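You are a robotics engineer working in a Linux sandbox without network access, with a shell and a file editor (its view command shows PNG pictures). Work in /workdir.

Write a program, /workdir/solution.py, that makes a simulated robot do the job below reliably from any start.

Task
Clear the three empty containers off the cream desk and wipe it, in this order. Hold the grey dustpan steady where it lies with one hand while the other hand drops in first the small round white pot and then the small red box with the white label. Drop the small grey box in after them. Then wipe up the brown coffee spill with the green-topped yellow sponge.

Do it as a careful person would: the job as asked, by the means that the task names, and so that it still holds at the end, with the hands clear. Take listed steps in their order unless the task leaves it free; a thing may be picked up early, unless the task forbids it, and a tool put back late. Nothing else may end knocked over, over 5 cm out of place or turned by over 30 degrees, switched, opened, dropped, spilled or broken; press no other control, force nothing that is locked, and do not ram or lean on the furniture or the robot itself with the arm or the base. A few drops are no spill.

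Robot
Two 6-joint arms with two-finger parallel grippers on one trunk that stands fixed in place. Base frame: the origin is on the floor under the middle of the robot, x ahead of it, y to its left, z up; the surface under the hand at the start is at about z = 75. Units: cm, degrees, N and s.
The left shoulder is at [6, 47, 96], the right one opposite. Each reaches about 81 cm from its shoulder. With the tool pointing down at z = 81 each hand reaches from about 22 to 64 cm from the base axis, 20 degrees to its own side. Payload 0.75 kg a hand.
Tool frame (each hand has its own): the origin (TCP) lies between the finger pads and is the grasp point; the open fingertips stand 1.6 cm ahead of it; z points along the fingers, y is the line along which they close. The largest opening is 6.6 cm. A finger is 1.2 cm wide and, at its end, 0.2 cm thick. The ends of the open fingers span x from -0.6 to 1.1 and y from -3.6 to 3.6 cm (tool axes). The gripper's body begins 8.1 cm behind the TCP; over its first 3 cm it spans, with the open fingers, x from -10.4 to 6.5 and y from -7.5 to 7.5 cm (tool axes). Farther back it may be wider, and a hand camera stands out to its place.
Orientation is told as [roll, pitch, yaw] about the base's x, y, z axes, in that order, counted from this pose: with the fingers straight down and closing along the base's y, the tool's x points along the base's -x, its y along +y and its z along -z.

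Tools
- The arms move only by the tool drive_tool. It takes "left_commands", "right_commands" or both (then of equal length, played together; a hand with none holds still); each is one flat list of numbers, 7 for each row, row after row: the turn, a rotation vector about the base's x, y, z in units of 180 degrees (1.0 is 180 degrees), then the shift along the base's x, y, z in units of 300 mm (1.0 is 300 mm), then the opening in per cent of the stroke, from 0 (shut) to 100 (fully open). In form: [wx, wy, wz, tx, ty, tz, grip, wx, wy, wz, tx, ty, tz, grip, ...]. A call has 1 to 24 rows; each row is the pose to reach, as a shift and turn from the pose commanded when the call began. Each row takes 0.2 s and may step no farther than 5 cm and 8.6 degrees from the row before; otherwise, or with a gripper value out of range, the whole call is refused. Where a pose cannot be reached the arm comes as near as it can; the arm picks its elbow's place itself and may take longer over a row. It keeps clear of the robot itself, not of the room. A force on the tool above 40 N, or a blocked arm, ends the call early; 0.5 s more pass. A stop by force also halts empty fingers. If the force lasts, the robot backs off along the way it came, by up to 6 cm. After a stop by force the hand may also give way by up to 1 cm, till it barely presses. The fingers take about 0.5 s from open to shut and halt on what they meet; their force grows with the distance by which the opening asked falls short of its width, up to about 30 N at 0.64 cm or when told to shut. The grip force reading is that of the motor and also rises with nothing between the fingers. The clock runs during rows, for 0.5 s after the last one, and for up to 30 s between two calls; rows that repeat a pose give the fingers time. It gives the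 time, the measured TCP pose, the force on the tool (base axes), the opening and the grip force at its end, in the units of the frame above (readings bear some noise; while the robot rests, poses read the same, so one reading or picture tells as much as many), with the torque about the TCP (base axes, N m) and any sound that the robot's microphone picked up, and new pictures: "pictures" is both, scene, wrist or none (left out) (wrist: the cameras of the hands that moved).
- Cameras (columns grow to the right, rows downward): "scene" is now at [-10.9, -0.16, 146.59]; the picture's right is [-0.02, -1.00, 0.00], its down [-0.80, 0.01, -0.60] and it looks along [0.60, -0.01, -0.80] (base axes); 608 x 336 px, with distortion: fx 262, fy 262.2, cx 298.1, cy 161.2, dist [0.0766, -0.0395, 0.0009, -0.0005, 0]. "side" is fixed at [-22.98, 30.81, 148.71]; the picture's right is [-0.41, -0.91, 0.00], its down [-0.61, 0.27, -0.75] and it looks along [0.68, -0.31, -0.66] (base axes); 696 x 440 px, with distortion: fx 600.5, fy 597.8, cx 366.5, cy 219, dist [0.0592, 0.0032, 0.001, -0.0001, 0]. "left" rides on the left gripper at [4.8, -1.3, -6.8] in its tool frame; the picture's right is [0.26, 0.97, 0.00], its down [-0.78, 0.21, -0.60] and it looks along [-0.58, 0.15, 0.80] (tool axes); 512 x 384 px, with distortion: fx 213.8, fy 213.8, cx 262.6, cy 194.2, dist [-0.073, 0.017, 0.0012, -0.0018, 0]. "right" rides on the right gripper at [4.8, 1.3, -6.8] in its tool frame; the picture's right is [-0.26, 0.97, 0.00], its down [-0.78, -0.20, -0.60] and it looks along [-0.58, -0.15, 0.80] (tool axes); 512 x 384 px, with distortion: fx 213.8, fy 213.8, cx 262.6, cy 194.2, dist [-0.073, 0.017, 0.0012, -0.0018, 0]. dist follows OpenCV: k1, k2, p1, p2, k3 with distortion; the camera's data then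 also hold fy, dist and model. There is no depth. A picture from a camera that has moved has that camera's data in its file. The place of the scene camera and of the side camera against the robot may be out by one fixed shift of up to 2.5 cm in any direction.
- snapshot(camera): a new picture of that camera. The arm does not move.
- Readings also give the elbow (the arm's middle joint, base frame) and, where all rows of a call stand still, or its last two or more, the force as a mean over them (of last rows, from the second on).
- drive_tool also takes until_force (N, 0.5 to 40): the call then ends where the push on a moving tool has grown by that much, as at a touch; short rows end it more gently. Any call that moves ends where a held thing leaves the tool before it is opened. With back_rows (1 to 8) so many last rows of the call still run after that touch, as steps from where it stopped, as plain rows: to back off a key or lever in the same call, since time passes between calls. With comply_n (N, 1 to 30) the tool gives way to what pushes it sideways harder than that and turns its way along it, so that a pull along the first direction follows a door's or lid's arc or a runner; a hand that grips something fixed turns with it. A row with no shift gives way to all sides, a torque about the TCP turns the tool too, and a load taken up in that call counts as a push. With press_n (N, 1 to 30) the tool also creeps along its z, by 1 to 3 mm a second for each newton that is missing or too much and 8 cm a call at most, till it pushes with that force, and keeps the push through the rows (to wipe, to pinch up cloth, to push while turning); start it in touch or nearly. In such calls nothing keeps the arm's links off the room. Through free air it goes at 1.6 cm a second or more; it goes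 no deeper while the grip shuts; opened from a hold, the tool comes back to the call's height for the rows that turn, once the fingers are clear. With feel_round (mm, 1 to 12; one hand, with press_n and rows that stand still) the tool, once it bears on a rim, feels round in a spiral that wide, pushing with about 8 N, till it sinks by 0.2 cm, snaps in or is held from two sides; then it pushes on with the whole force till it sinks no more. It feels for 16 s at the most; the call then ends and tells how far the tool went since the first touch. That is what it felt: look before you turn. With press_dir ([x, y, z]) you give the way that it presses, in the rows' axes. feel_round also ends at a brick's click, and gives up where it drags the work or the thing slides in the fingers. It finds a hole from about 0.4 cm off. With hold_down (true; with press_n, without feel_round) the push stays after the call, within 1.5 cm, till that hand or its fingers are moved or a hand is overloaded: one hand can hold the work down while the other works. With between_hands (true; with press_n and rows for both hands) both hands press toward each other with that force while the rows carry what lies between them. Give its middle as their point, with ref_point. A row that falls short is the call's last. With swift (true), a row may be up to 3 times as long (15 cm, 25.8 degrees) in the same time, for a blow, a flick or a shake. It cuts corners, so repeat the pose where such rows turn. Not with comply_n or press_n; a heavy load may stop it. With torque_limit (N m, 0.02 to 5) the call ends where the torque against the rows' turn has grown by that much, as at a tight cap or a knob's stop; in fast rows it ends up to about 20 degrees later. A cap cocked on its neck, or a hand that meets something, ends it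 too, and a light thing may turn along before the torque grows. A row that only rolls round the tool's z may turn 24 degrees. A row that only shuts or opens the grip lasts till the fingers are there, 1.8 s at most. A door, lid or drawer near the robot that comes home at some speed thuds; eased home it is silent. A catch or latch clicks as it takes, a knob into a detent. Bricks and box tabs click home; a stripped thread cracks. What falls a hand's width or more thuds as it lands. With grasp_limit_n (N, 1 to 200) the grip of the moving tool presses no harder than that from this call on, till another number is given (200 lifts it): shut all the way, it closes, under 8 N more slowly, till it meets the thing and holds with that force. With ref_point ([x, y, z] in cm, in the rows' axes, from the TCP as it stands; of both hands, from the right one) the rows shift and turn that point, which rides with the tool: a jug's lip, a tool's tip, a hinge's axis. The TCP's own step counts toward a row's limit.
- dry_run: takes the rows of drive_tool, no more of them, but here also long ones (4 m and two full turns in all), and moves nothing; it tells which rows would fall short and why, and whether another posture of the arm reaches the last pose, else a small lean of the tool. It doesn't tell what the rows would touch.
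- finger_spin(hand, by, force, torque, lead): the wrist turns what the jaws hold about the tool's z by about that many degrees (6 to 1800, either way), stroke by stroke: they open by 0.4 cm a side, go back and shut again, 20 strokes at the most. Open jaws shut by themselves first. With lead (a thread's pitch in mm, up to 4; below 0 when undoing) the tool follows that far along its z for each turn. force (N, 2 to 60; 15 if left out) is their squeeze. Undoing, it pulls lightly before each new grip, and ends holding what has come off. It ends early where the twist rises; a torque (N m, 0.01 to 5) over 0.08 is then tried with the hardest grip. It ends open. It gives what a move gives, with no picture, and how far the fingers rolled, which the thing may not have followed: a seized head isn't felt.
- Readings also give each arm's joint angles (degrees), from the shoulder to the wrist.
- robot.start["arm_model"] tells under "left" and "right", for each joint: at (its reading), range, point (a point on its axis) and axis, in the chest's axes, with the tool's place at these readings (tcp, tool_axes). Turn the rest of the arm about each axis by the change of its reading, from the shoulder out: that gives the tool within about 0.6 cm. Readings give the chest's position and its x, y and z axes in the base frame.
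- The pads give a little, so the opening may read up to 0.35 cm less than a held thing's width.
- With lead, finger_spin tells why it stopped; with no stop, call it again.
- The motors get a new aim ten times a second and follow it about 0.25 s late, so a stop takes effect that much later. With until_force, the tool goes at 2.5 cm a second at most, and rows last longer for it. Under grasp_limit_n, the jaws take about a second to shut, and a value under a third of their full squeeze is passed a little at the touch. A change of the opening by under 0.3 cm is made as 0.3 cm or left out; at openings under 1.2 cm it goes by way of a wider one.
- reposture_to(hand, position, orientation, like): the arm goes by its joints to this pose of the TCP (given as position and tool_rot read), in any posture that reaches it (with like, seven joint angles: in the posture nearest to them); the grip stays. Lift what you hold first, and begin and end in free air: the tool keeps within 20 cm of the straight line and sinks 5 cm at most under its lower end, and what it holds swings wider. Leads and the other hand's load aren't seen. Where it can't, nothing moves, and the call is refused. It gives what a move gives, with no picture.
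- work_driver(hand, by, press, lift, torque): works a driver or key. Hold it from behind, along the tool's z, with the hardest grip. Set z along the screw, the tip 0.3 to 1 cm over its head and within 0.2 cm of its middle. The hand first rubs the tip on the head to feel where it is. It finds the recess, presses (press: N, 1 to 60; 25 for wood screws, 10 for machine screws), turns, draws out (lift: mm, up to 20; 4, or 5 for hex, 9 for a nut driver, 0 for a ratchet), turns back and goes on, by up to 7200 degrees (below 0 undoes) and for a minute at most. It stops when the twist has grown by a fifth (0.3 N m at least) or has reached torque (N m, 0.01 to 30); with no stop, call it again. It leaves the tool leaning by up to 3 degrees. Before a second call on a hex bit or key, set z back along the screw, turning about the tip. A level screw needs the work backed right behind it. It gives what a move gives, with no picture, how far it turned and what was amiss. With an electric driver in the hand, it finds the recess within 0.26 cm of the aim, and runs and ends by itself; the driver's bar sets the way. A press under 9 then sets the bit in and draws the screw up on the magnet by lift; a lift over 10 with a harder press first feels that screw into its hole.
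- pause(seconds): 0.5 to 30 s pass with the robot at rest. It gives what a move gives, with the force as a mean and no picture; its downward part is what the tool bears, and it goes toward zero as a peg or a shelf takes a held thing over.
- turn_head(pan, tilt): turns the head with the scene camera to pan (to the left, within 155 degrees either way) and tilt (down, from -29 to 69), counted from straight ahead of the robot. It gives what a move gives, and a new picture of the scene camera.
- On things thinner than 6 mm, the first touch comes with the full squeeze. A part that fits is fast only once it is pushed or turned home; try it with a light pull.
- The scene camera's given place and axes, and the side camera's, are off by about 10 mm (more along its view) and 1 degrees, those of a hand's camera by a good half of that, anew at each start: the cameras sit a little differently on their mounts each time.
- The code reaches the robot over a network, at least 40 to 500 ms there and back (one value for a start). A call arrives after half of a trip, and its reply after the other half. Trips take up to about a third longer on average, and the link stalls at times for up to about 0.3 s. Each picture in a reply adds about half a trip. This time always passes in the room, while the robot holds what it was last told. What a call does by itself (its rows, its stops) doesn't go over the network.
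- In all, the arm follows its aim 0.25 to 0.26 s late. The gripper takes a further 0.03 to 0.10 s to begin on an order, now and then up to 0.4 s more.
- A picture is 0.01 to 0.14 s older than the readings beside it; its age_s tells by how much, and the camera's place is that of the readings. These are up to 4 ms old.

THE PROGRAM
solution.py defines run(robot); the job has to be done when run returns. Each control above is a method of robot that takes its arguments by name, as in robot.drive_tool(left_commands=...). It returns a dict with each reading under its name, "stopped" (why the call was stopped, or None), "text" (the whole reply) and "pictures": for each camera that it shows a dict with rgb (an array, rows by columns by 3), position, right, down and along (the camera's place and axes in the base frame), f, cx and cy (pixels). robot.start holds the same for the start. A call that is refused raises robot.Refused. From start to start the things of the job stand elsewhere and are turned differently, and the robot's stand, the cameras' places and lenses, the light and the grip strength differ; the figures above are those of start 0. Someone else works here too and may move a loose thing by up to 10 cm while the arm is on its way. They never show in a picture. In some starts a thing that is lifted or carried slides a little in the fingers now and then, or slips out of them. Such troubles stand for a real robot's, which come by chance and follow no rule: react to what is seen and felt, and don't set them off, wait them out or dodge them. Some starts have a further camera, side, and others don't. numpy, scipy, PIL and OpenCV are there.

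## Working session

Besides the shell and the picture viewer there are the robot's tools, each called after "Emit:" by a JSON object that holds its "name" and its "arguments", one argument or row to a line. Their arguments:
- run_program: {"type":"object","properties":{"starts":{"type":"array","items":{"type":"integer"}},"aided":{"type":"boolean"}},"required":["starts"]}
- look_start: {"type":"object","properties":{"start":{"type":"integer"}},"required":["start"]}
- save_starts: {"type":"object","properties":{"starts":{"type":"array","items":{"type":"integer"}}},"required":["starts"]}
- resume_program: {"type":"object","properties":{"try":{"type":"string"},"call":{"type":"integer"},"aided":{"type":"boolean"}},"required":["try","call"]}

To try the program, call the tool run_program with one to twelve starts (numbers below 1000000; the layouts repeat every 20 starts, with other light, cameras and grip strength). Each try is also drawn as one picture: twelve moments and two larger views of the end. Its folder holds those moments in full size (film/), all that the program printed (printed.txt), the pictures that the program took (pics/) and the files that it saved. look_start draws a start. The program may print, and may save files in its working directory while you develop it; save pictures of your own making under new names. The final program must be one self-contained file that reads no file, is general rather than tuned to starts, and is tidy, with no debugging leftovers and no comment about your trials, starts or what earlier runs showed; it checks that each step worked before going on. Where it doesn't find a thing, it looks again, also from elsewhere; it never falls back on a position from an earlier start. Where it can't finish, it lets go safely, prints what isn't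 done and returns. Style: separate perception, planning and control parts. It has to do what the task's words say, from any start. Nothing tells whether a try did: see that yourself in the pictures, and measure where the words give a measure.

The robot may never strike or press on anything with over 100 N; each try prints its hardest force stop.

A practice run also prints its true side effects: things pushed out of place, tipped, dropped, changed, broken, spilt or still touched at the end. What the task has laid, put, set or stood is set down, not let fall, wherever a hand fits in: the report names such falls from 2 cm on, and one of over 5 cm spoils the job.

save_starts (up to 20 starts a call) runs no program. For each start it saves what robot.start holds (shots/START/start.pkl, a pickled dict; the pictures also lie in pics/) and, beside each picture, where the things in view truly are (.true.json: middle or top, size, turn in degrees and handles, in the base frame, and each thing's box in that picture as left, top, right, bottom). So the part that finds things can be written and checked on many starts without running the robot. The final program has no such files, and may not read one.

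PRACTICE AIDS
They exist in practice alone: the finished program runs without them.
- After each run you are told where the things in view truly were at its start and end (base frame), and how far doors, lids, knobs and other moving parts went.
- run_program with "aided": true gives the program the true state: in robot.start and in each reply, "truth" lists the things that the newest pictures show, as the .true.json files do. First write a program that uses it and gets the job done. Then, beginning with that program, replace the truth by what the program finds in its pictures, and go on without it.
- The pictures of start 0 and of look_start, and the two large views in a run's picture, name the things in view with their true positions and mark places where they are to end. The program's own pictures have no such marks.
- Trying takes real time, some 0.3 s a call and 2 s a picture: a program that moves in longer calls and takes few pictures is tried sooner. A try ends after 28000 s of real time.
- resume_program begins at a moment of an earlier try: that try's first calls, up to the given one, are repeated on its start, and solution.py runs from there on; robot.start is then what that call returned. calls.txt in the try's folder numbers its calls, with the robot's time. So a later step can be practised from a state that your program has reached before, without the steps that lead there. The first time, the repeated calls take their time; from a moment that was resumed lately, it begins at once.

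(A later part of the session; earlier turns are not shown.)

Emit:
{"name": "run_program", "arguments": {
  "starts": [404,406,408,409,410,411,412,414,415,418]
}}

```text
start 404: the program ran to its end; ended at 271 s after 155 calls; force stops 0; side effects: none; picture: runs/033_start404/film.png
truly, at the start (base frame, cm): dustpan middle [34.8, -13.9, 78.2], turned -11.0 degrees; tablet pot middle [47.7, 8.1, 77.5], turned -10.0 degrees; spare parts box middle [37.9, 8.4, 75.9], turned 4.0 degrees; washer box middle [58.9, 1.9, 76.0], turned 18.0 degrees; sponge middle [43.8, 20.6, 76.6]; alcohol spray bottle trigger middle [34.7, 30.5, 94.5], turned to -0.0 degrees (shut 0.0, open 20.0); degasser power switch middle [30.0, 44.9, 104.9], turned to -7.0 degrees (shut -7.0, open 7.0); alcohol spray bottle middle [35.2, 33.5, 87.0], turned 80.0 degrees; short stack detector power switch middle [30.0, 44.0, 91.8], turned to -7.0 degrees (shut -7.0, open 7.0); short stack detector zero key middle [30.3, 48.0, 93.6], slid to -0.0 (shut 0.0, open 0.3); short stack detector lamp key middle [30.3, 48.0, 91.4], slid to -0.0 (shut 0.0, open 0.3); short stack pump power switch middle [30.0, 44.0, 78.2], turned to -7.0 degrees (shut -7.0, open 7.0); printer power switch middle [61.1, -0.5, 119.8], turned to 7.0 degrees (shut -7.0, open 7.0); spare leak tray middle [54.1, 53.0, 110.9], turned -129.0 degrees; short stack pump test key middle [30.3, 48.0, 80.0], slid to -0.0 (shut 0.0, open 0.3); short stack pump run key middle [30.3, 48.0, 77.8], slid to -0.0 (shut 0.0, open 0.3)
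truly, at the end (base frame, cm): dustpan middle [35.0, -13.8, 78.2], turned -11.0 degrees; tablet pot middle [40.5, -6.5, 77.9], turned -39.0 degrees; spare parts box middle [42.3, -12.1, 76.3], turned -65.0 degrees; washer box middle [39.9, -20.7, 76.4], turned 81.0 degrees; sponge middle [43.4, 19.6, 76.6]; alcohol spray bottle trigger middle [34.7, 30.5, 94.5], turned to -0.0 degrees (shut 0.0, open 20.0); short stack detector power switch middle [30.0, 44.0, 91.8], turned to -7.0 degrees (shut -7.0, open 7.0); short stack detector lamp key middle [30.3, 48.0, 91.4], slid to -0.0 (shut 0.0, open 0.3); alcohol spray bottle middle [35.2, 33.5, 87.0], turned 80.0 degrees; short stack detector door middle [31.1, 63.3, 95.1], turned to 0.0 degrees (shut 0.0, open 115.0); computer power key middle [45.9, -49.5, 85.0], slid to -0.0 (shut 0.0, open 0.3); short stack pump test key middle [30.3, 48.0, 80.0], slid to -0.0 (shut 0.0, open 0.3); short stack pump power switch middle [30.0, 44.0, 78.2], turned to -7.0 degrees (shut -7.0, open 7.0); spare leak tray middle [54.1, 53.0, 110.9], turned -129.0 degrees
truly, parts that move: alcohol spray bottle trigger turns from 0 (shut) to 20 (open) degrees: -0 at the start, -0 to -0 on the way, -0 at the end; degasser power switch turns from -7 (shut) to 7 (open) degrees: -7 at the start, -7 to -7 on the way, -7 at the end; short stack detector power switch turns from -7 (shut) to 7 (open) degrees: -7 at the start, -7 to -7 on the way, -7 at the end; short stack detector zero key slides from 0 (shut) to 3 (open) mm: -0 at the start, -0 to -0 on the way, -0 at the end; short stack detector lamp key slides from 0 (shut) to 3 (open) mm: -0 at the start, -0 to -0 on the way, -0 at the end; short stack pump power switch turns from -7 (shut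) to 7 (open) degrees: -7 at the start, -7 to -7 on the way, -7 at the end; printer power switch turns from -7 (shut) to 7 (open) degrees: 7 at the start, 7 to 7 on the way, 7 at the end; short stack pump test key slides from 0 (shut) to 3 (open) mm: -0 at the start, -0 to -0 on the way, -0 at the end
Done.

start 406: the program ran to its end; ended at 241 s after 154 calls; force stops 0; side effects: none; picture: runs/033_start406/film.png
truly, at the start (base frame, cm): dustpan middle [39.7, -15.9, 78.2], turned -12.0 degrees; tablet pot middle [42.5, 8.6, 77.5], turned -20.0 degrees; spare parts box middle [33.7, 5.5, 75.9], turned 22.0 degrees; washer box middle [61.7, 4.3, 76.0], turned -164.0 degrees; sponge middle [50.6, 20.5, 76.6]; alcohol spray bottle trigger middle [39.7, 30.5, 94.5], turned to -0.0 degrees (shut 0.0, open 20.0); degasser power switch middle [35.0, 44.9, 104.9], turned to -7.0 degrees (shut -7.0, open 7.0); alcohol spray bottle middle [40.2, 33.5, 87.0], turned 80.0 degrees; short stack detector power switch middle [35.0, 44.0, 91.8], turned to -7.0 degrees (shut -7.0, open 7.0); short stack detector zero key middle [35.3, 48.0, 93.6], slid to -0.0 (shut 0.0, open 0.3); short stack detector lamp key middle [35.3, 48.0, 91.4], slid to -0.0 (shut 0.0, open 0.3); printer power switch middle [66.1, -0.5, 119.8], turned to 7.0 degrees (shut -7.0, open 7.0); short stack pump power switch middle [35.0, 44.0, 78.2], turned to -7.0 degrees (shut -7.0, open 7.0); short stack pump test key middle [35.3, 48.0, 80.0], slid to -0.0 (shut 0.0, open 0.3); short stack pump run key middle [35.3, 48.0, 77.8], slid to -0.0 (shut 0.0, open 0.3)
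truly, at the end (base frame, cm): dustpan middle [39.9, -15.7, 78.2], turned -12.0 degrees; tablet pot middle [41.8, -7.5, 77.8], turned -95.0 degrees; spare parts box middle [49.2, -11.0, 76.3], turned -49.0 degrees; washer box middle [42.9, -14.1, 76.4], turned -161.0 degrees; sponge middle [51.6, 20.4, 76.6]; degasser power switch middle [35.0, 44.9, 104.9], turned to -7.0 degrees (shut -7.0, open 7.0); alcohol spray bottle trigger middle [39.7, 30.5, 94.5], turned to -0.0 degrees (shut 0.0, open 20.0); short stack detector power switch middle [35.0, 44.0, 91.8], turned to -7.0 degrees (shut -7.0, open 7.0); short stack detector zero key middle [35.3, 48.0, 93.6], slid to -0.0 (shut 0.0, open 0.3); short stack detector lamp key middle [35.3, 48.0, 91.4], slid to -0.0 (shut 0.0, open 0.3); alcohol spray bottle middle [40.2, 33.5, 87.0], turned 80.0 degrees; short stack detector door middle [36.1, 63.3, 95.1], turned to 0.0 degrees (shut 0.0, open 115.0); computer power key middle [50.9, -49.5, 85.0], slid to -0.0 (shut 0.0, open 0.3); short stack pump power switch middle [35.0, 44.0, 78.2], turned to -7.0 degrees (shut -7.0, open 7.0)
truly, parts that move: alcohol spray bottle trigger turns from 0 (shut) to 20 (open) degrees: -0 at the start, -0 to -0 on the way, -0 at the end; degasser power switch turns from -7 (shut) to 7 (open) degrees: -7 at the start, -7 to -7 on the way, -7 at the end; short stack detector power switch turns from -7 (shut) to 7 (open) degrees: -7 at the start, -7 to -7 on the way, -7 at the end; short stack detector zero key slides from 0 (shut) to 3 (open) mm: -0 at the start, -0 to -0 on the way, -0 at the end; short stack detector lamp key slides from 0 (shut) to 3 (open) mm: -0 at the start, -0 to -0 on the way, -0 at the end; printer power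 switch turns from -7 (shut) to 7 (open) degrees: 7 at the start, 7 to 7 on the way, 7 at the end; short stack pump power switch turns from -7 (shut) to 7 (open) degrees: -7 at the start, -7 to -7 on the way, -7 at the end; short stack pump test key slides from 0 (shut) to 3 (open) mm: -0 at the start, -0 to -0 on the way, -0 at the end
Done.

start 408: the program ran to its end; ended at 272 s after 172 calls; force stops 0; side effects: none; picture: runs/033_start408/film.png
truly, at the start (base frame, cm): dustpan middle [38.4, -21.5, 78.2], turned -86.0 degrees; tablet pot middle [45.5, 3.7, 77.5], turned -131.0 degrees; spare parts box middle [27.2, 2.3, 75.9], turned -138.0 degrees; washer box middle [59.9, -4.1, 76.0], turned 87.0 degrees; sponge middle [47.4, 14.1, 76.6]; alcohol spray bottle trigger middle [34.7, 25.5, 94.5], turned to -0.0 degrees (shut 0.0, open 20.0); alcohol spray bottle middle [35.2, 28.5, 87.0], turned 80.0 degrees; short stack detector power switch middle [30.0, 39.0, 91.8], turned to -7.0 degrees (shut -7.0, open 7.0); degasser power switch middle [30.0, 39.9, 104.9], turned to -7.0 degrees (shut -7.0, open 7.0); short stack detector zero key middle [30.3, 43.0, 93.6], slid to -0.0 (shut 0.0, open 0.3); short stack detector lamp key middle [30.3, 43.0, 91.4], slid to -0.0 (shut 0.0, open 0.3); short stack pump power switch middle [30.0, 39.0, 78.2], turned to -7.0 degrees (shut -7.0, open 7.0); short stack pump test key middle [30.3, 43.0, 80.0], slid to -0.0 (shut 0.0, open 0.3); short stack pump run key middle [30.3, 43.0, 77.8], slid to -0.0 (shut 0.0, open 0.3); printer power switch middle [61.1, -5.5, 119.8], turned to 7.0 degrees (shut -7.0, open 7.0); spare leak tray middle [54.1, 48.0, 110.9], turned -129.0 degrees
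truly, at the end (base frame, cm): dustpan middle [38.5, -21.5, 78.2], turned -87.0 degrees; tablet pot middle [45.4, -24.4, 77.9], turned -135.0 degrees; spare parts box middle [38.7, -29.7, 76.3], turned -151.0 degrees; washer box middle [34.6, -25.3, 76.4], turned 171.0 degrees; sponge middle [47.3, 13.3, 76.6]; degasser power switch middle [30.0, 39.9, 104.9], turned to -7.0 degrees (shut -7.0, open 7.0); alcohol spray bottle trigger middle [34.7, 25.5, 94.5], turned to -0.0 degrees (shut 0.0, open 20.0); short stack detector power switch middle [30.0, 39.0, 91.8], turned to -7.0 degrees (shut -7.0, open 7.0); short stack detector zero key middle [30.3, 43.0, 93.6], slid to -0.0 (shut 0.0, open 0.3); short stack detector lamp key middle [30.3, 43.0, 91.4], slid to -0.0 (shut 0.0, open 0.3); short stack detector door middle [31.1, 58.3, 95.1], turned to 0.0 degrees (shut 0.0, open 115.0); alcohol spray bottle middle [35.2, 28.5, 87.0], turned 80.0 degrees; short stack pump test key middle [30.3, 43.0, 80.0], slid to -0.0 (shut 0.0, open 0.3); short stack pump power switch middle [30.0, 39.0, 78.2], turned to -7.0 degrees (shut -7.0, open 7.0); spare leak tray middle [54.1, 48.0, 110.9], turned -129.0 degrees; computer power key middle [45.9, -54.5, 85.0], slid to -0.0 (shut 0.0, open 0.3)
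truly, parts that move: alcohol spray bottle trigger turns from 0 (shut) to 20 (open) degrees: -0 at the start, -0 to -0 on the way, -0 at the end; short stack detector power switch turns from -7 (shut) to 7 (open) degrees: -7 at the start, -7 to -7 on the way, -7 at the end; degasser power switch turns from -7 (shut) to 7 (open) degrees: -7 at the start, -7 to -7 on the way, -7 at the end; short stack detector zero key slides from 0 (shut) to 3 (open) mm: -0 at the start, -0 to -0 on the way, -0 at the end; short stack detector lamp key slides from 0 (shut) to 3 (open) mm: -0 at the start, -0 to -0 on the way, -0 at the end; short stack pump power switch turns from -7 (shut) to 7 (open) degrees: -7 at the start, -7 to -7 on the way, -7 at the end; short stack pump test key slides from 0 (shut) to 3 (open) mm: -0 at the start, -0 to -0 on the way, -0 at the end; short stack pump run key slides from 0 (shut) to 3 (open) mm: -0 at the start, -0 to -0 on the way, -0 at the end
Done.

start 409: the program ran to its end; ended at 269 s after 151 calls; force stops 0; side effects: none; picture: runs/033_start409/film.png
truly, at the start (base frame, cm): dustpan middle [37.8, -14.3, 78.2], turned -161.0 degrees; tablet pot middle [37.3, 9.0, 77.5], turned 169.0 degrees; spare parts box middle [24.4, 8.6, 75.9], turned -157.0 degrees; washer box middle [58.8, 9.9, 76.0], turned 147.0 degrees; sponge middle [48.8, 16.2, 76.6]; alcohol spray bottle trigger middle [34.7, 30.5, 94.5], turned to -0.0 degrees (shut 0.0, open 20.0); degasser power switch middle [30.0, 44.9, 104.9], turned to -7.0 degrees (shut -7.0, open 7.0); alcohol spray bottle middle [35.2, 33.5, 87.0], turned 80.0 degrees; short stack detector power switch middle [30.0, 44.0, 91.8], turned to -7.0 degrees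 (shut -7.0, open 7.0); printer power switch middle [61.1, -0.5, 119.8], turned to 7.0 degrees (shut -7.0, open 7.0); short stack detector zero key middle [30.3, 48.0, 93.6], slid to -0.0 (shut 0.0, open 0.3); short stack detector lamp key middle [30.3, 48.0, 91.4], slid to -0.0 (shut 0.0, open 0.3); printer paper tray middle [70.3, 11.5, 117.4], slid to 0.0 (shut 0.0, open 17.0); short stack pump power switch middle [30.0, 44.0, 78.2], turned to -7.0 degrees (shut -7.0, open 7.0); spare leak tray middle [54.1, 53.0, 110.9], turned -129.0 degrees; short stack pump test key middle [30.3, 48.0, 80.0], slid to -0.0 (shut 0.0, open 0.3)
truly, at the end (base frame, cm): dustpan middle [37.5, -13.7, 78.2], turned -163.0 degrees; tablet pot middle [30.6, -8.7, 77.9], turned 116.0 degrees; spare parts box middle [29.1, -16.8, 76.3], turned -65.0 degrees; washer box middle [34.8, -12.1, 76.4], turned 145.0 degrees; sponge middle [49.4, 15.5, 76.6]; alcohol spray bottle trigger middle [34.7, 30.5, 94.5], turned to -0.0 degrees (shut 0.0, open 20.0); short stack detector power switch middle [30.0, 44.0, 91.8], turned to -7.0 degrees (shut -7.0, open 7.0); short stack detector lamp key middle [30.3, 48.0, 91.4], slid to -0.0 (shut 0.0, open 0.3); alcohol spray bottle middle [35.2, 33.5, 87.0], turned 80.0 degrees; short stack detector door middle [31.1, 63.3, 95.1], turned to 0.0 degrees (shut 0.0, open 115.0); computer power key middle [45.9, -49.5, 85.0], slid to -0.0 (shut 0.0, open 0.3); short stack pump power switch middle [30.0, 44.0, 78.2], turned to -7.0 degrees (shut -7.0, open 7.0); spare leak tray middle [54.1, 53.0, 110.9], turned -129.0 degrees; short stack pump run key middle [30.3, 48.0, 77.8], slid to -0.0 (shut 0.0, open 0.3)
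truly, parts that move: alcohol spray bottle trigger turns from 0 (shut) to 20 (open) degrees: -0 at the start, -0 to -0 on the way, -0 at the end; degasser power switch turns from -7 (shut) to 7 (open) degrees: -7 at the start, -7 to -7 on the way, -7 at the end; short stack detector power switch turns from -7 (shut) to 7 (open) degrees: -7 at the start, -7 to -7 on the way, -7 at the end; printer power switch turns from -7 (shut) to 7 (open) degrees: 7 at the start, 7 to 7 on the way, 7 at the end; short stack detector zero key slides from 0 (shut) to 3 (open) mm: -0 at the start, -0 to -0 on the way, -0 at the end; short stack detector lamp key slides from 0 (shut) to 3 (open) mm: -0 at the start, -0 to -0 on the way, -0 at the end; printer paper tray slides from 0 (shut) to 170 (open) mm: 0 at the start, 0 to 0 on the way, 0 at the end; short stack pump power switch turns from -7 (shut) to 7 (open) degrees: -7 at the start, -7 to -7 on the way, -7 at the end
Done.

start 410: the program ran to its end; ended at 275 s after 155 calls; force stops 0; side effects: none; picture: runs/033_start410/film.png
truly, at the start (base frame, cm): dustpan middle [37.0, -22.2, 78.2], turned -10.0 degrees; tablet pot middle [53.0, 6.1, 77.5], turned -151.0 degrees; spare parts box middle [35.9, 2.5, 75.9], turned 4.0 degrees; washer box middle [44.8, 5.0, 76.0], turned 122.0 degrees; sponge middle [56.3, 15.8, 76.6]; alcohol spray bottle trigger middle [39.7, 30.5, 94.5], turned to -0.0 degrees (shut 0.0, open 20.0); degasser power switch middle [35.0, 44.9, 104.9], turned to -7.0 degrees (shut -7.0, open 7.0); alcohol spray bottle middle [40.2, 33.5, 87.0], turned 80.0 degrees; short stack detector power switch middle [35.0, 44.0, 91.8], turned to -7.0 degrees (shut -7.0, open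 7.0); printer power switch middle [66.1, -0.5, 119.8], turned to 7.0 degrees (shut -7.0, open 7.0); short stack detector zero key middle [35.3, 48.0, 93.6], slid to -0.0 (shut 0.0, open 0.3); computer mouse middle [71.0, -28.5, 76.9], turned -80.0 degrees; short stack detector lamp key middle [35.3, 48.0, 91.4], slid to -0.0 (shut 0.0, open 0.3); desk drawer middle [45.3, -4.5, 61.0], slid to 0.0 (shut 0.0, open 30.0); spare parts box middle [75.0, -9.5, 118.5], turned -90.0 degrees; computer middle [71.0, -45.5, 92.6], turned -90.0 degrees
truly, at the end (base frame, cm): dustpan middle [36.9, -22.6, 78.2], turned -9.0 degrees; tablet pot middle [44.8, -16.8, 77.9], turned -128.0 degrees; spare parts box middle [42.8, -29.6, 76.3], turned 18.0 degrees; washer box middle [43.4, -22.0, 76.4], turned 154.0 degrees; sponge middle [57.0, 15.6, 76.6]; degasser power switch middle [35.0, 44.9, 104.9], turned to -7.0 degrees (shut -7.0, open 7.0); alcohol spray bottle trigger middle [39.7, 30.5, 94.5], turned to -0.0 degrees (shut 0.0, open 20.0); short stack detector power switch middle [35.0, 44.0, 91.8], turned to -7.0 degrees (shut -7.0, open 7.0); alcohol spray bottle middle [40.2, 33.5, 87.0], turned 80.0 degrees; short stack detector door middle [36.1, 63.3, 95.1], turned to 0.0 degrees (shut 0.0, open 115.0)
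truly, parts that move: alcohol spray bottle trigger turns from 0 (shut) to 20 (open) degrees: -0 at the start, -0 to -0 on the way, -0 at the end; degasser power switch turns from -7 (shut) to 7 (open) degrees: -7 at the start, -7 to -7 on the way, -7 at the end; short stack detector power switch turns from -7 (shut) to 7 (open) degrees: -7 at the start, -7 to -7 on the way, -7 at the end; printer power switch turns from -7 (shut) to 7 (open) degrees: 7 at the start, 7 to 7 on the way, 7 at the end; short stack detector zero key slides from 0 (shut) to 3 (open) mm: -0 at the start, -0 to -0 on the way, -0 at the end; short stack detector lamp key slides from 0 (shut) to 3 (open) mm: -0 at the start, -0 to -0 on the way, -0 at the end; desk drawer slides from 0 (shut) to 300 (open) mm: 0 at the start, 0 to 0 on the way, 0 at the end; short stack detector door turns from 0 (shut) to 115 (open) degrees: 0 at the start, 0 to 0 on the way, 0 at the end
Done.

start 411: the program ran to its end; ended at 243 s after 151 calls; force stops 0; side effects: none; picture: runs/033_start411/film.png
truly, at the start (base frame, cm): dustpan middle [44.2, -14.3, 78.2], turned 169.0 degrees; tablet pot middle [45.7, 8.4, 77.5], turned -32.0 degrees; spare parts box middle [38.3, 10.7, 75.9], turned -128.0 degrees; washer box middle [62.4, 24.0, 76.0], turned 105.0 degrees; sponge middle [52.5, 25.5, 76.6]; alcohol spray bottle trigger middle [39.7, 35.5, 94.5], turned to -0.0 degrees (shut 0.0, open 20.0); degasser power switch middle [35.0, 49.9, 104.9], turned to -7.0 degrees (shut -7.0, open 7.0); short stack detector power switch middle [35.0, 49.0, 91.8], turned to -7.0 degrees (shut -7.0, open 7.0); alcohol spray bottle middle [40.2, 38.5, 87.0], turned 80.0 degrees;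 printer power switch middle [66.1, 4.5, 119.8], turned to 7.0 degrees (shut -7.0, open 7.0); short stack detector lamp key middle [35.3, 53.0, 91.4], slid to -0.0 (shut 0.0, open 0.3); desk drawer middle [45.3, 0.5, 61.0], slid to 0.0 (shut 0.0, open 30.0); spare parts box middle [75.0, -4.5, 118.5], turned -90.0 degrees; short stack pump power switch middle [35.0, 49.0, 78.2], turned to -7.0 degrees (shut -7.0, open 7.0)
truly, at the end (base frame, cm): dustpan middle [44.1, -14.4, 78.2], turned 169.0 degrees; tablet pot middle [38.6, -5.3, 77.9], turned -60.0 degrees; spare parts box middle [36.5, -14.2, 76.3], turned -70.0 degrees; washer box middle [42.0, -9.1, 76.4], turned 52.0 degrees; sponge middle [53.3, 25.7, 76.6]; alcohol spray bottle trigger middle [39.7, 35.5, 94.5], turned to -0.0 degrees (shut 0.0, open 20.0); short stack detector power switch middle [35.0, 49.0, 91.8], turned to -7.0 degrees (shut -7.0, open 7.0); alcohol spray bottle middle [40.2, 38.5, 87.0], turned 80.0 degrees; short stack detector door middle [36.0, 68.3, 95.1], turned to 0.0 degrees (shut 0.0, open 115.0)
truly, parts that move: alcohol spray bottle trigger turns from 0 (shut) to 20 (open) degrees: -0 at the start, -0 to -0 on the way, -0 at the end; degasser power switch turns from -7 (shut) to 7 (open) degrees: -7 at the start, -7 to -7 on the way, -7 at the end; short stack detector power switch turns from -7 (shut) to 7 (open) degrees: -7 at the start, -7 to -7 on the way, -7 at the end; printer power switch turns from -7 (shut) to 7 (open) degrees: 7 at the start, 7 to 7 on the way, 7 at the end; short stack detector lamp key slides from 0 (shut) to 3 (open) mm: -0 at the start, -0 to -0 on the way, -0 at the end; desk drawer slides from 0 (shut) to 300 (open) mm: 0 at the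 start, 0 to 0 on the way, 0 at the end; short stack pump power switch turns from -7 (shut) to 7 (open) degrees: -7 at the start, -7 to -7 on the way, -7 at the end; short stack pump test key slides from 0 (shut) to 3 (open) mm: -0 at the start, -0 to -0 on the way, -0 at the end
Done.

start 412: the program ran to its end; ended at 239 s after 157 calls; force stops 0; side effects: none; picture: runs/033_start412/film.png
truly, at the start (base frame, cm): dustpan middle [41.0, -15.6, 78.2], turned 179.0 degrees; tablet pot middle [52.8, 0.8, 77.5], turned 170.0 degrees; spare parts box middle [43.7, 6.8, 75.9], turned -93.0 degrees; washer box middle [64.1, 12.1, 76.0], turned 20.0 degrees; sponge middle [52.8, 19.9, 76.6]; alcohol spray bottle trigger middle [39.7, 30.5, 94.5], turned to -0.0 degrees (shut 0.0, open 20.0); alcohol spray bottle middle [40.2, 33.5, 87.0], turned 80.0 degrees; degasser power switch middle [35.0, 44.9, 104.9], turned to -7.0 degrees (shut -7.0, open 7.0); short stack detector power switch middle [35.0, 44.0, 91.8], turned to -7.0 degrees (shut -7.0, open 7.0); short stack detector zero key middle [35.3, 48.0, 93.6], slid to -0.0 (shut 0.0, open 0.3); short stack detector lamp key middle [35.3, 48.0, 91.4], slid to -0.0 (shut 0.0, open 0.3); printer power switch middle [66.1, -0.5, 119.8], turned to 7.0 degrees (shut -7.0, open 7.0); short stack pump power switch middle [35.0, 44.0, 78.2], turned to -7.0 degrees (shut -7.0, open 7.0); short stack pump test key middle [35.3, 48.0, 80.0], slid to -0.0 (shut 0.0, open 0.3); short stack pump run key middle [35.3, 48.0, 77.8], slid to -0.0 (shut 0.0, open 0.3); desk drawer middle [45.3, -4.5, 61.0], slid to 0.0 (shut 0.0, open 30.0)
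truly, at the end (base frame, cm): dustpan middle [40.8, -15.0, 78.2], turned 178.0 degrees; tablet pot middle [38.7, -8.0, 77.9], turned 136.0 degrees; spare parts box middle [32.7, -8.1, 76.3], turned -57.0 degrees; washer box middle [33.3, -17.1, 76.4], turned -60.0 degrees; sponge middle [53.5, 20.4, 76.6]; degasser power switch middle [35.0, 44.9, 104.9], turned to -7.0 degrees (shut -7.0, open 7.0); alcohol spray bottle trigger middle [39.7, 30.5, 94.5], turned to -0.0 degrees (shut 0.0, open 20.0); short stack detector power switch middle [35.0, 44.0, 91.8], turned to -7.0 degrees (shut -7.0, open 7.0); short stack detector lamp key middle [35.3, 48.0, 91.4], slid to -0.0 (shut 0.0, open 0.3); alcohol spray bottle middle [40.2, 33.5, 87.0], turned 80.0 degrees; short stack detector door middle [36.0, 63.3, 95.1], turned to 0.0 degrees (shut 0.0, open 115.0); computer power key middle [50.9, -49.5, 85.0], slid to -0.0 (shut 0.0, open 0.3); short stack pump test key middle [35.3, 48.0, 80.0], slid to -0.0 (shut 0.0, open 0.3); short stack pump power switch middle [35.0, 44.0, 78.2], turned to -7.0 degrees (shut -7.0, open 7.0)
truly, parts that move: alcohol spray bottle trigger turns from 0 (shut) to 20 (open) degrees: -0 at the start, -0 to -0 on the way, -0 at the end; degasser power switch turns from -7 (shut) to 7 (open) degrees: -7 at the start, -7 to -7 on the way, -7 at the end; short stack detector power switch turns from -7 (shut) to 7 (open) degrees: -7 at the start, -7 to -7 on the way, -7 at the end; short stack detector zero key slides from 0 (shut) to 3 (open) mm: -0 at the start, -0 to -0 on the way, -0 at the end; short stack detector lamp key slides from 0 (shut) to 3 (open) mm: -0 at the start, -0 to -0 on the way, -0 at the end; printer power switch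 turns from -7 (shut) to 7 (open) degrees: 7 at the start, 7 to 7 on the way, 7 at the end; short stack pump power switch turns from -7 (shut) to 7 (open) degrees: -7 at the start, -7 to -7 on the way, -7 at the end; short stack pump test key slides from 0 (shut) to 3 (open) mm: -0 at the start, -0 to -0 on the way, -0 at the end
Done.

start 414: the program ran to its end; ended at 268 s after 155 calls; force stops 0; side effects: none; picture: runs/033_start414/film.png
truly, at the start (base frame, cm): dustpan middle [37.0, -21.0, 78.2], turned 9.0 degrees; tablet pot middle [48.2, 5.8, 77.5], turned -146.0 degrees; spare parts box middle [36.8, 0.2, 75.9], turned -84.0 degrees; washer box middle [63.3, 17.7, 76.0], turned 50.0 degrees; sponge middle [49.6, 16.5, 76.6]; alcohol spray bottle trigger middle [39.7, 30.5, 94.5], turned to -0.0 degrees (shut 0.0, open 20.0); degasser power switch middle [35.0, 44.9, 104.9], turned to -7.0 degrees (shut -7.0, open 7.0); alcohol spray bottle middle [40.2, 33.5, 87.0], turned 80.0 degrees; short stack detector power switch middle [35.0, 44.0, 91.8], turned to -7.0 degrees (shut -7.0, open 7.0); short stack detector zero key middle [35.3, 48.0, 93.6], slid to -0.0 (shut 0.0, open 0.3); short stack detector lamp key middle [35.3, 48.0, 91.4], slid to -0.0 (shut 0.0, open 0.3); short stack pump power switch middle [35.0, 44.0, 78.2], turned to -7.0 degrees (shut -7.0, open 7.0); printer power switch middle [66.1, -0.5, 119.8], turned to 7.0 degrees (shut -7.0, open 7.0); short stack pump test key middle [35.3, 48.0, 80.0], slid to -0.0 (shut 0.0, open 0.3); short stack pump run key middle [35.3, 48.0, 77.8], slid to -0.0 (shut 0.0, open 0.3)
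truly, at the end (base frame, cm): dustpan middle [36.7, -21.0, 78.2], turned 11.0 degrees; tablet pot middle [39.0, -12.3, 77.9], turned -125.0 degrees; spare parts box middle [44.5, -14.8, 76.3], turned -71.0 degrees; washer box middle [39.0, -17.2, 76.4], turned 7.0 degrees; sponge middle [50.3, 16.0, 76.6]; degasser power switch middle [35.0, 44.9, 104.9], turned to -7.0 degrees (shut -7.0, open 7.0); alcohol spray bottle trigger middle [39.7, 30.5, 94.5], turned to -0.0 degrees (shut 0.0, open 20.0); short stack detector power switch middle [35.0, 44.0, 91.8], turned to -7.0 degrees (shut -7.0, open 7.0); short stack detector lamp key middle [35.3, 48.0, 91.4], slid to -0.0 (shut 0.0, open 0.3); alcohol spray bottle middle [40.2, 33.5, 87.0], turned 80.0 degrees; computer power key middle [50.9, -49.5, 85.0], slid to -0.0 (shut 0.0, open 0.3); short stack detector door middle [36.1, 63.3, 95.1], turned to 0.0 degrees (shut 0.0, open 115.0); short stack pump power switch middle [35.0, 44.0, 78.2], turned to -7.0 degrees (shut -7.0, open 7.0)
truly, parts that move: alcohol spray bottle trigger turns from 0 (shut) to 20 (open) degrees: -0 at the start, -0 to -0 on the way, -0 at the end; degasser power switch turns from -7 (shut) to 7 (open) degrees: -7 at the start, -7 to -7 on the way, -7 at the end; short stack detector power switch turns from -7 (shut) to 7 (open) degrees: -7 at the start, -7 to -7 on the way, -7 at the end; short stack detector zero key slides from 0 (shut) to 3 (open) mm: -0 at the start, -0 to -0 on the way, -0 at the end; short stack detector lamp key slides from 0 (shut) to 3 (open) mm: -0 at the start, -0 to -0 on the way, -0 at the end; short stack pump power switch turns from -7 (shut) to 7 (open) degrees: -7 at the start, -7 to -7 on the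 way, -7 at the end; printer power switch turns from -7 (shut) to 7 (open) degrees: 7 at the start, 7 to 7 on the way, 7 at the end; short stack pump test key slides from 0 (shut) to 3 (open) mm: -0 at the start, -0 to -0 on the way, -0 at the end
Done.

start 415: the program ran to its end; ended at 231 s after 152 calls; force stops 0; side effects: none; picture: runs/033_start415/film.png
truly, at the start (base frame, cm): dustpan middle [43.6, -11.8, 78.2], turned 157.0 degrees; tablet pot middle [56.4, 13.4, 77.5], turned -120.0 degrees; spare parts box middle [33.2, 13.9, 75.9], turned -11.0 degrees; washer box middle [67.4, 19.1, 76.0], turned 149.0 degrees; sponge middle [59.0, 23.8, 76.6]; alcohol spray bottle trigger middle [44.7, 35.5, 94.5], turned to -0.0 degrees (shut 0.0, open 20.0); degasser power switch middle [40.0, 49.9, 104.9], turned to -7.0 degrees (shut -7.0, open 7.0); alcohol spray bottle middle [45.2, 38.5, 87.0], turned 80.0 degrees; short stack detector power switch middle [40.0, 49.0, 91.8], turned to -7.0 degrees (shut -7.0, open 7.0); short stack detector zero key middle [40.3, 53.0, 93.6], slid to -0.0 (shut 0.0, open 0.3); short stack detector lamp key middle [40.3, 53.0, 91.4], slid to -0.0 (shut 0.0, open 0.3); short stack pump power switch middle [40.0, 49.0, 78.2], turned to -7.0 degrees (shut -7.0, open 7.0); short stack pump test key middle [40.3, 53.0, 80.0], slid to -0.0 (shut 0.0, open 0.3); printer power switch middle [71.1, 4.5, 119.8], turned to 7.0 degrees (shut -7.0, open 7.0); short stack pump run key middle [40.3, 53.0, 77.8], slid to -0.0 (shut 0.0, open 0.3); desk drawer middle [50.3, 0.5, 61.0], slid to 0.0 (shut 0.0, open 30.0)
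truly, at the end (base frame, cm): dustpan middle [43.6, -11.7, 78.2], turned 157.0 degrees; tablet pot middle [44.3, -7.1, 77.8], turned -99.0 degrees; spare parts box middle [38.6, -2.7, 76.3], turned -31.0 degrees; washer box middle [35.5, -11.8, 76.4], turned 108.0 degrees; sponge middle [59.7, 24.1, 76.6]; alcohol spray bottle trigger middle [44.7, 35.5, 94.5], turned to -0.0 degrees (shut 0.0, open 20.0); short stack detector power switch middle [40.0, 49.0, 91.8], turned to -7.0 degrees (shut -7.0, open 7.0); alcohol spray bottle middle [45.2, 38.5, 87.0], turned 80.0 degrees; computer power key middle [55.9, -44.5, 85.0], slid to -0.0 (shut 0.0, open 0.3)
truly, parts that move: alcohol spray bottle trigger turns from 0 (shut) to 20 (open) degrees: -0 at the start, -0 to -0 on the way, -0 at the end; degasser power switch turns from -7 (shut) to 7 (open) degrees: -7 at the start, -7 to -7 on the way, -7 at the end; short stack detector power switch turns from -7 (shut) to 7 (open) degrees: -7 at the start, -7 to -7 on the way, -7 at the end; short stack detector zero key slides from 0 (shut) to 3 (open) mm: -0 at the start, -0 to -0 on the way, -0 at the end; short stack detector lamp key slides from 0 (shut) to 3 (open) mm: -0 at the start, -0 to -0 on the way, -0 at the end; short stack pump power switch turns from -7 (shut) to 7 (open) degrees: -7 at the start, -7 to -7 on the way, -7 at the end; short stack pump test key slides from 0 (shut) to 3 (open) mm: -0 at the start, -0 to -0 on the way, -0 at the end; printer power switch turns from -7 (shut) to 7 (open) degrees: 7 at the start, 7 to 7 on the way, 7 at the end
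Done.

start 418: the program ran to its end; ended at 251 s after 149 calls; force stops 0; side effects: none; picture: runs/033_start418/film.png
truly, at the start (base frame, cm): dustpan middle [37.0, -7.3, 78.2], turned 5.0 degrees; tablet pot middle [52.5, 15.4, 77.5], turned -28.0 degrees; spare parts box middle [37.1, 14.6, 75.9], turned -15.0 degrees; washer box middle [61.3, 17.7, 76.0], turned -66.0 degrees; sponge middle [46.7, 28.0, 76.6]; alcohol spray bottle trigger middle [39.7, 40.5, 94.5], turned to -0.0 degrees (shut 0.0, open 20.0); degasser power switch middle [35.0, 54.9, 104.9], turned to -7.0 degrees (shut -7.0, open 7.0); alcohol spray bottle middle [40.2, 43.5, 87.0], turned 80.0 degrees; short stack detector power switch middle [35.0, 54.0, 91.8], turned to -7.0 degrees (shut -7.0, open 7.0); short stack detector zero key middle [35.3, 58.0, 93.6], slid to -0.0 (shut 0.0, open 0.3); short stack detector lamp key middle [35.3, 58.0, 91.4], slid to -0.0 (shut 0.0, open 0.3); printer power switch middle [66.1, 9.5, 119.8], turned to 7.0 degrees (shut -7.0, open 7.0); short stack pump power switch middle [35.0, 54.0, 78.2], turned to -7.0 degrees (shut -7.0, open 7.0); short stack pump test key middle [35.3, 58.0, 80.0], slid to -0.0 (shut 0.0, open 0.3); printer paper tray middle [75.3, 21.5, 117.4], slid to 0.0 (shut 0.0, open 17.0); short stack pump run key middle [35.3, 58.0, 77.8], slid to -0.0 (shut 0.0, open 0.3)
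truly, at the end (base frame, cm): dustpan middle [37.0, -7.2, 78.2], turned 5.0 degrees; tablet pot middle [43.1, 1.7, 77.9], turned -89.0 degrees; spare parts box middle [39.5, -4.0, 76.3], turned -77.0 degrees; washer box middle [43.1, -11.1, 76.4], turned -51.0 degrees; sponge middle [47.4, 28.6, 76.6]; degasser power switch middle [35.0, 54.9, 104.9], turned to -7.0 degrees (shut -7.0, open 7.0); alcohol spray bottle trigger middle [39.7, 40.5, 94.5], turned to -0.0 degrees (shut 0.0, open 20.0); short stack detector power switch middle [35.0, 54.0, 91.8], turned to -7.0 degrees (shut -7.0, open 7.0); computer power key middle [50.9, -39.5, 85.0], slid to -0.0 (shut 0.0, open 0.3); alcohol spray bottle middle [40.2, 43.5, 87.0], turned 80.0 degrees; short stack pump power switch middle [35.0, 54.0, 78.2], turned to -7.0 degrees (shut -7.0, open 7.0)
truly, parts that move: alcohol spray bottle trigger turns from 0 (shut) to 20 (open) degrees: -0 at the start, -0 to -0 on the way, -0 at the end; degasser power switch turns from -7 (shut) to 7 (open) degrees: -7 at the start, -7 to -7 on the way, -7 at the end; short stack detector power switch turns from -7 (shut) to 7 (open) degrees: -7 at the start, -7 to -7 on the way, -7 at the end; short stack detector zero key slides from 0 (shut) to 3 (open) mm: -0 at the start, -0 to -0 on the way, -0 at the end; short stack detector lamp key slides from 0 (shut) to 3 (open) mm: -0 at the start, -0 to -0 on the way, -0 at the end; printer power switch turns from -7 (shut) to 7 (open) degrees: 7 at the start, 7 to 7 on the way, 7 at the end; short stack pump power switch turns from -7 (shut) to 7 (open) degrees: -7 at the start, -7 to -7 on the way, -7 at the end; short stack pump test key slides from 0 (shut) to 3 (open) mm: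 -0 at the start, -0 to -0 on the way, -0 at the end
Done.
```

```bash
cd /workdir && export OMP_NUM_THREADS=1 OPENBLAS_NUM_THREADS=1 && python dev/resid.py 33 && cat > dev/endsheet.py <<'E'
import cv2,glob,numpy as np,os,sys
T=[]
for d in sorted(glob.glob(f'/workdir/runs/{int(sys.argv[1]):03d}_*')):
    f=sorted(glob.glob(d+'/pics/*scene.png'))[-1]
    im=cv2.resize(cv2.imread(f)[115:235,205:425],None,fx=1.7,fy=1.7,interpolation=cv2.INTER_CUBIC)
    im=np.clip(255*(im/255.)**0.8,0,255).astype(np.uint8)
    cv2.putText(im,os.path.basename(d),(2,14),0,.5,(0,255,255),1); T.append(im)
T+=[0*T[0]]*(-len(T)%4)
cv2.imwrite(f'/workdir/view/end{sys.argv[1]}.png',np.vstack([np.hstack(T[i:i+4]) for i in range(0,len(T),4)]))
E
python dev/endsheet.py 33; cmp solution.py /tmp/final_v4.py && echo same
```

```text
033_start404 0.0% peak 0.03
033_start406 0.0% peak 0.02
033_start408 0.0% peak 0.03
033_start409 0.0% peak 0.04
033_start410 0.0% peak 0.03
033_start411 0.0% peak 0.01
033_start412 0.0% peak 0.03
033_start414 0.0% peak 0.04
033_start415 0.0% peak 0.04
033_start418 0.0% peak 0.02
same
```

View /workdir/view/end33.png

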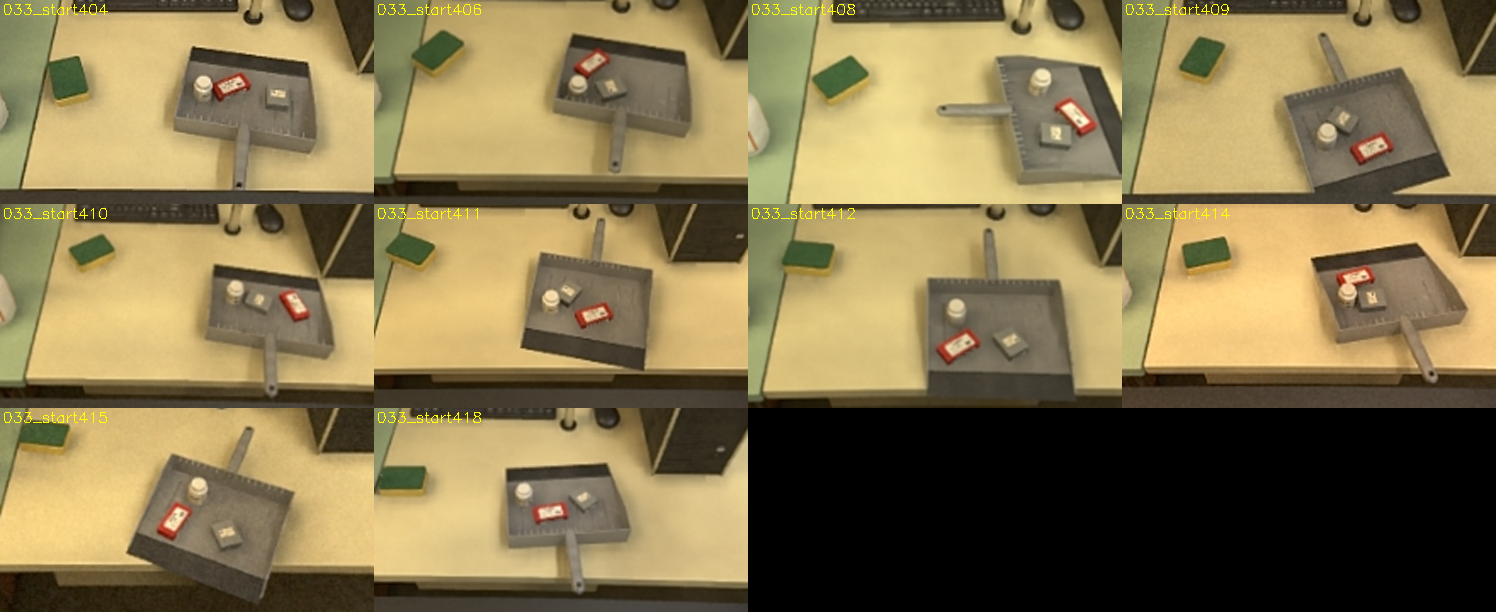

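```bash
cd /workdir && cmp solution.py /tmp/final_v4.py && echo identical && python3 -m py_compile solution.py && echo compiles && wc -l solution.py && grep -nE "open\(|truth|pickle|imwrite|imread|np\.load|np\.save" solution.py | head
```

```text
identical
compiles
2257 solution.py
```

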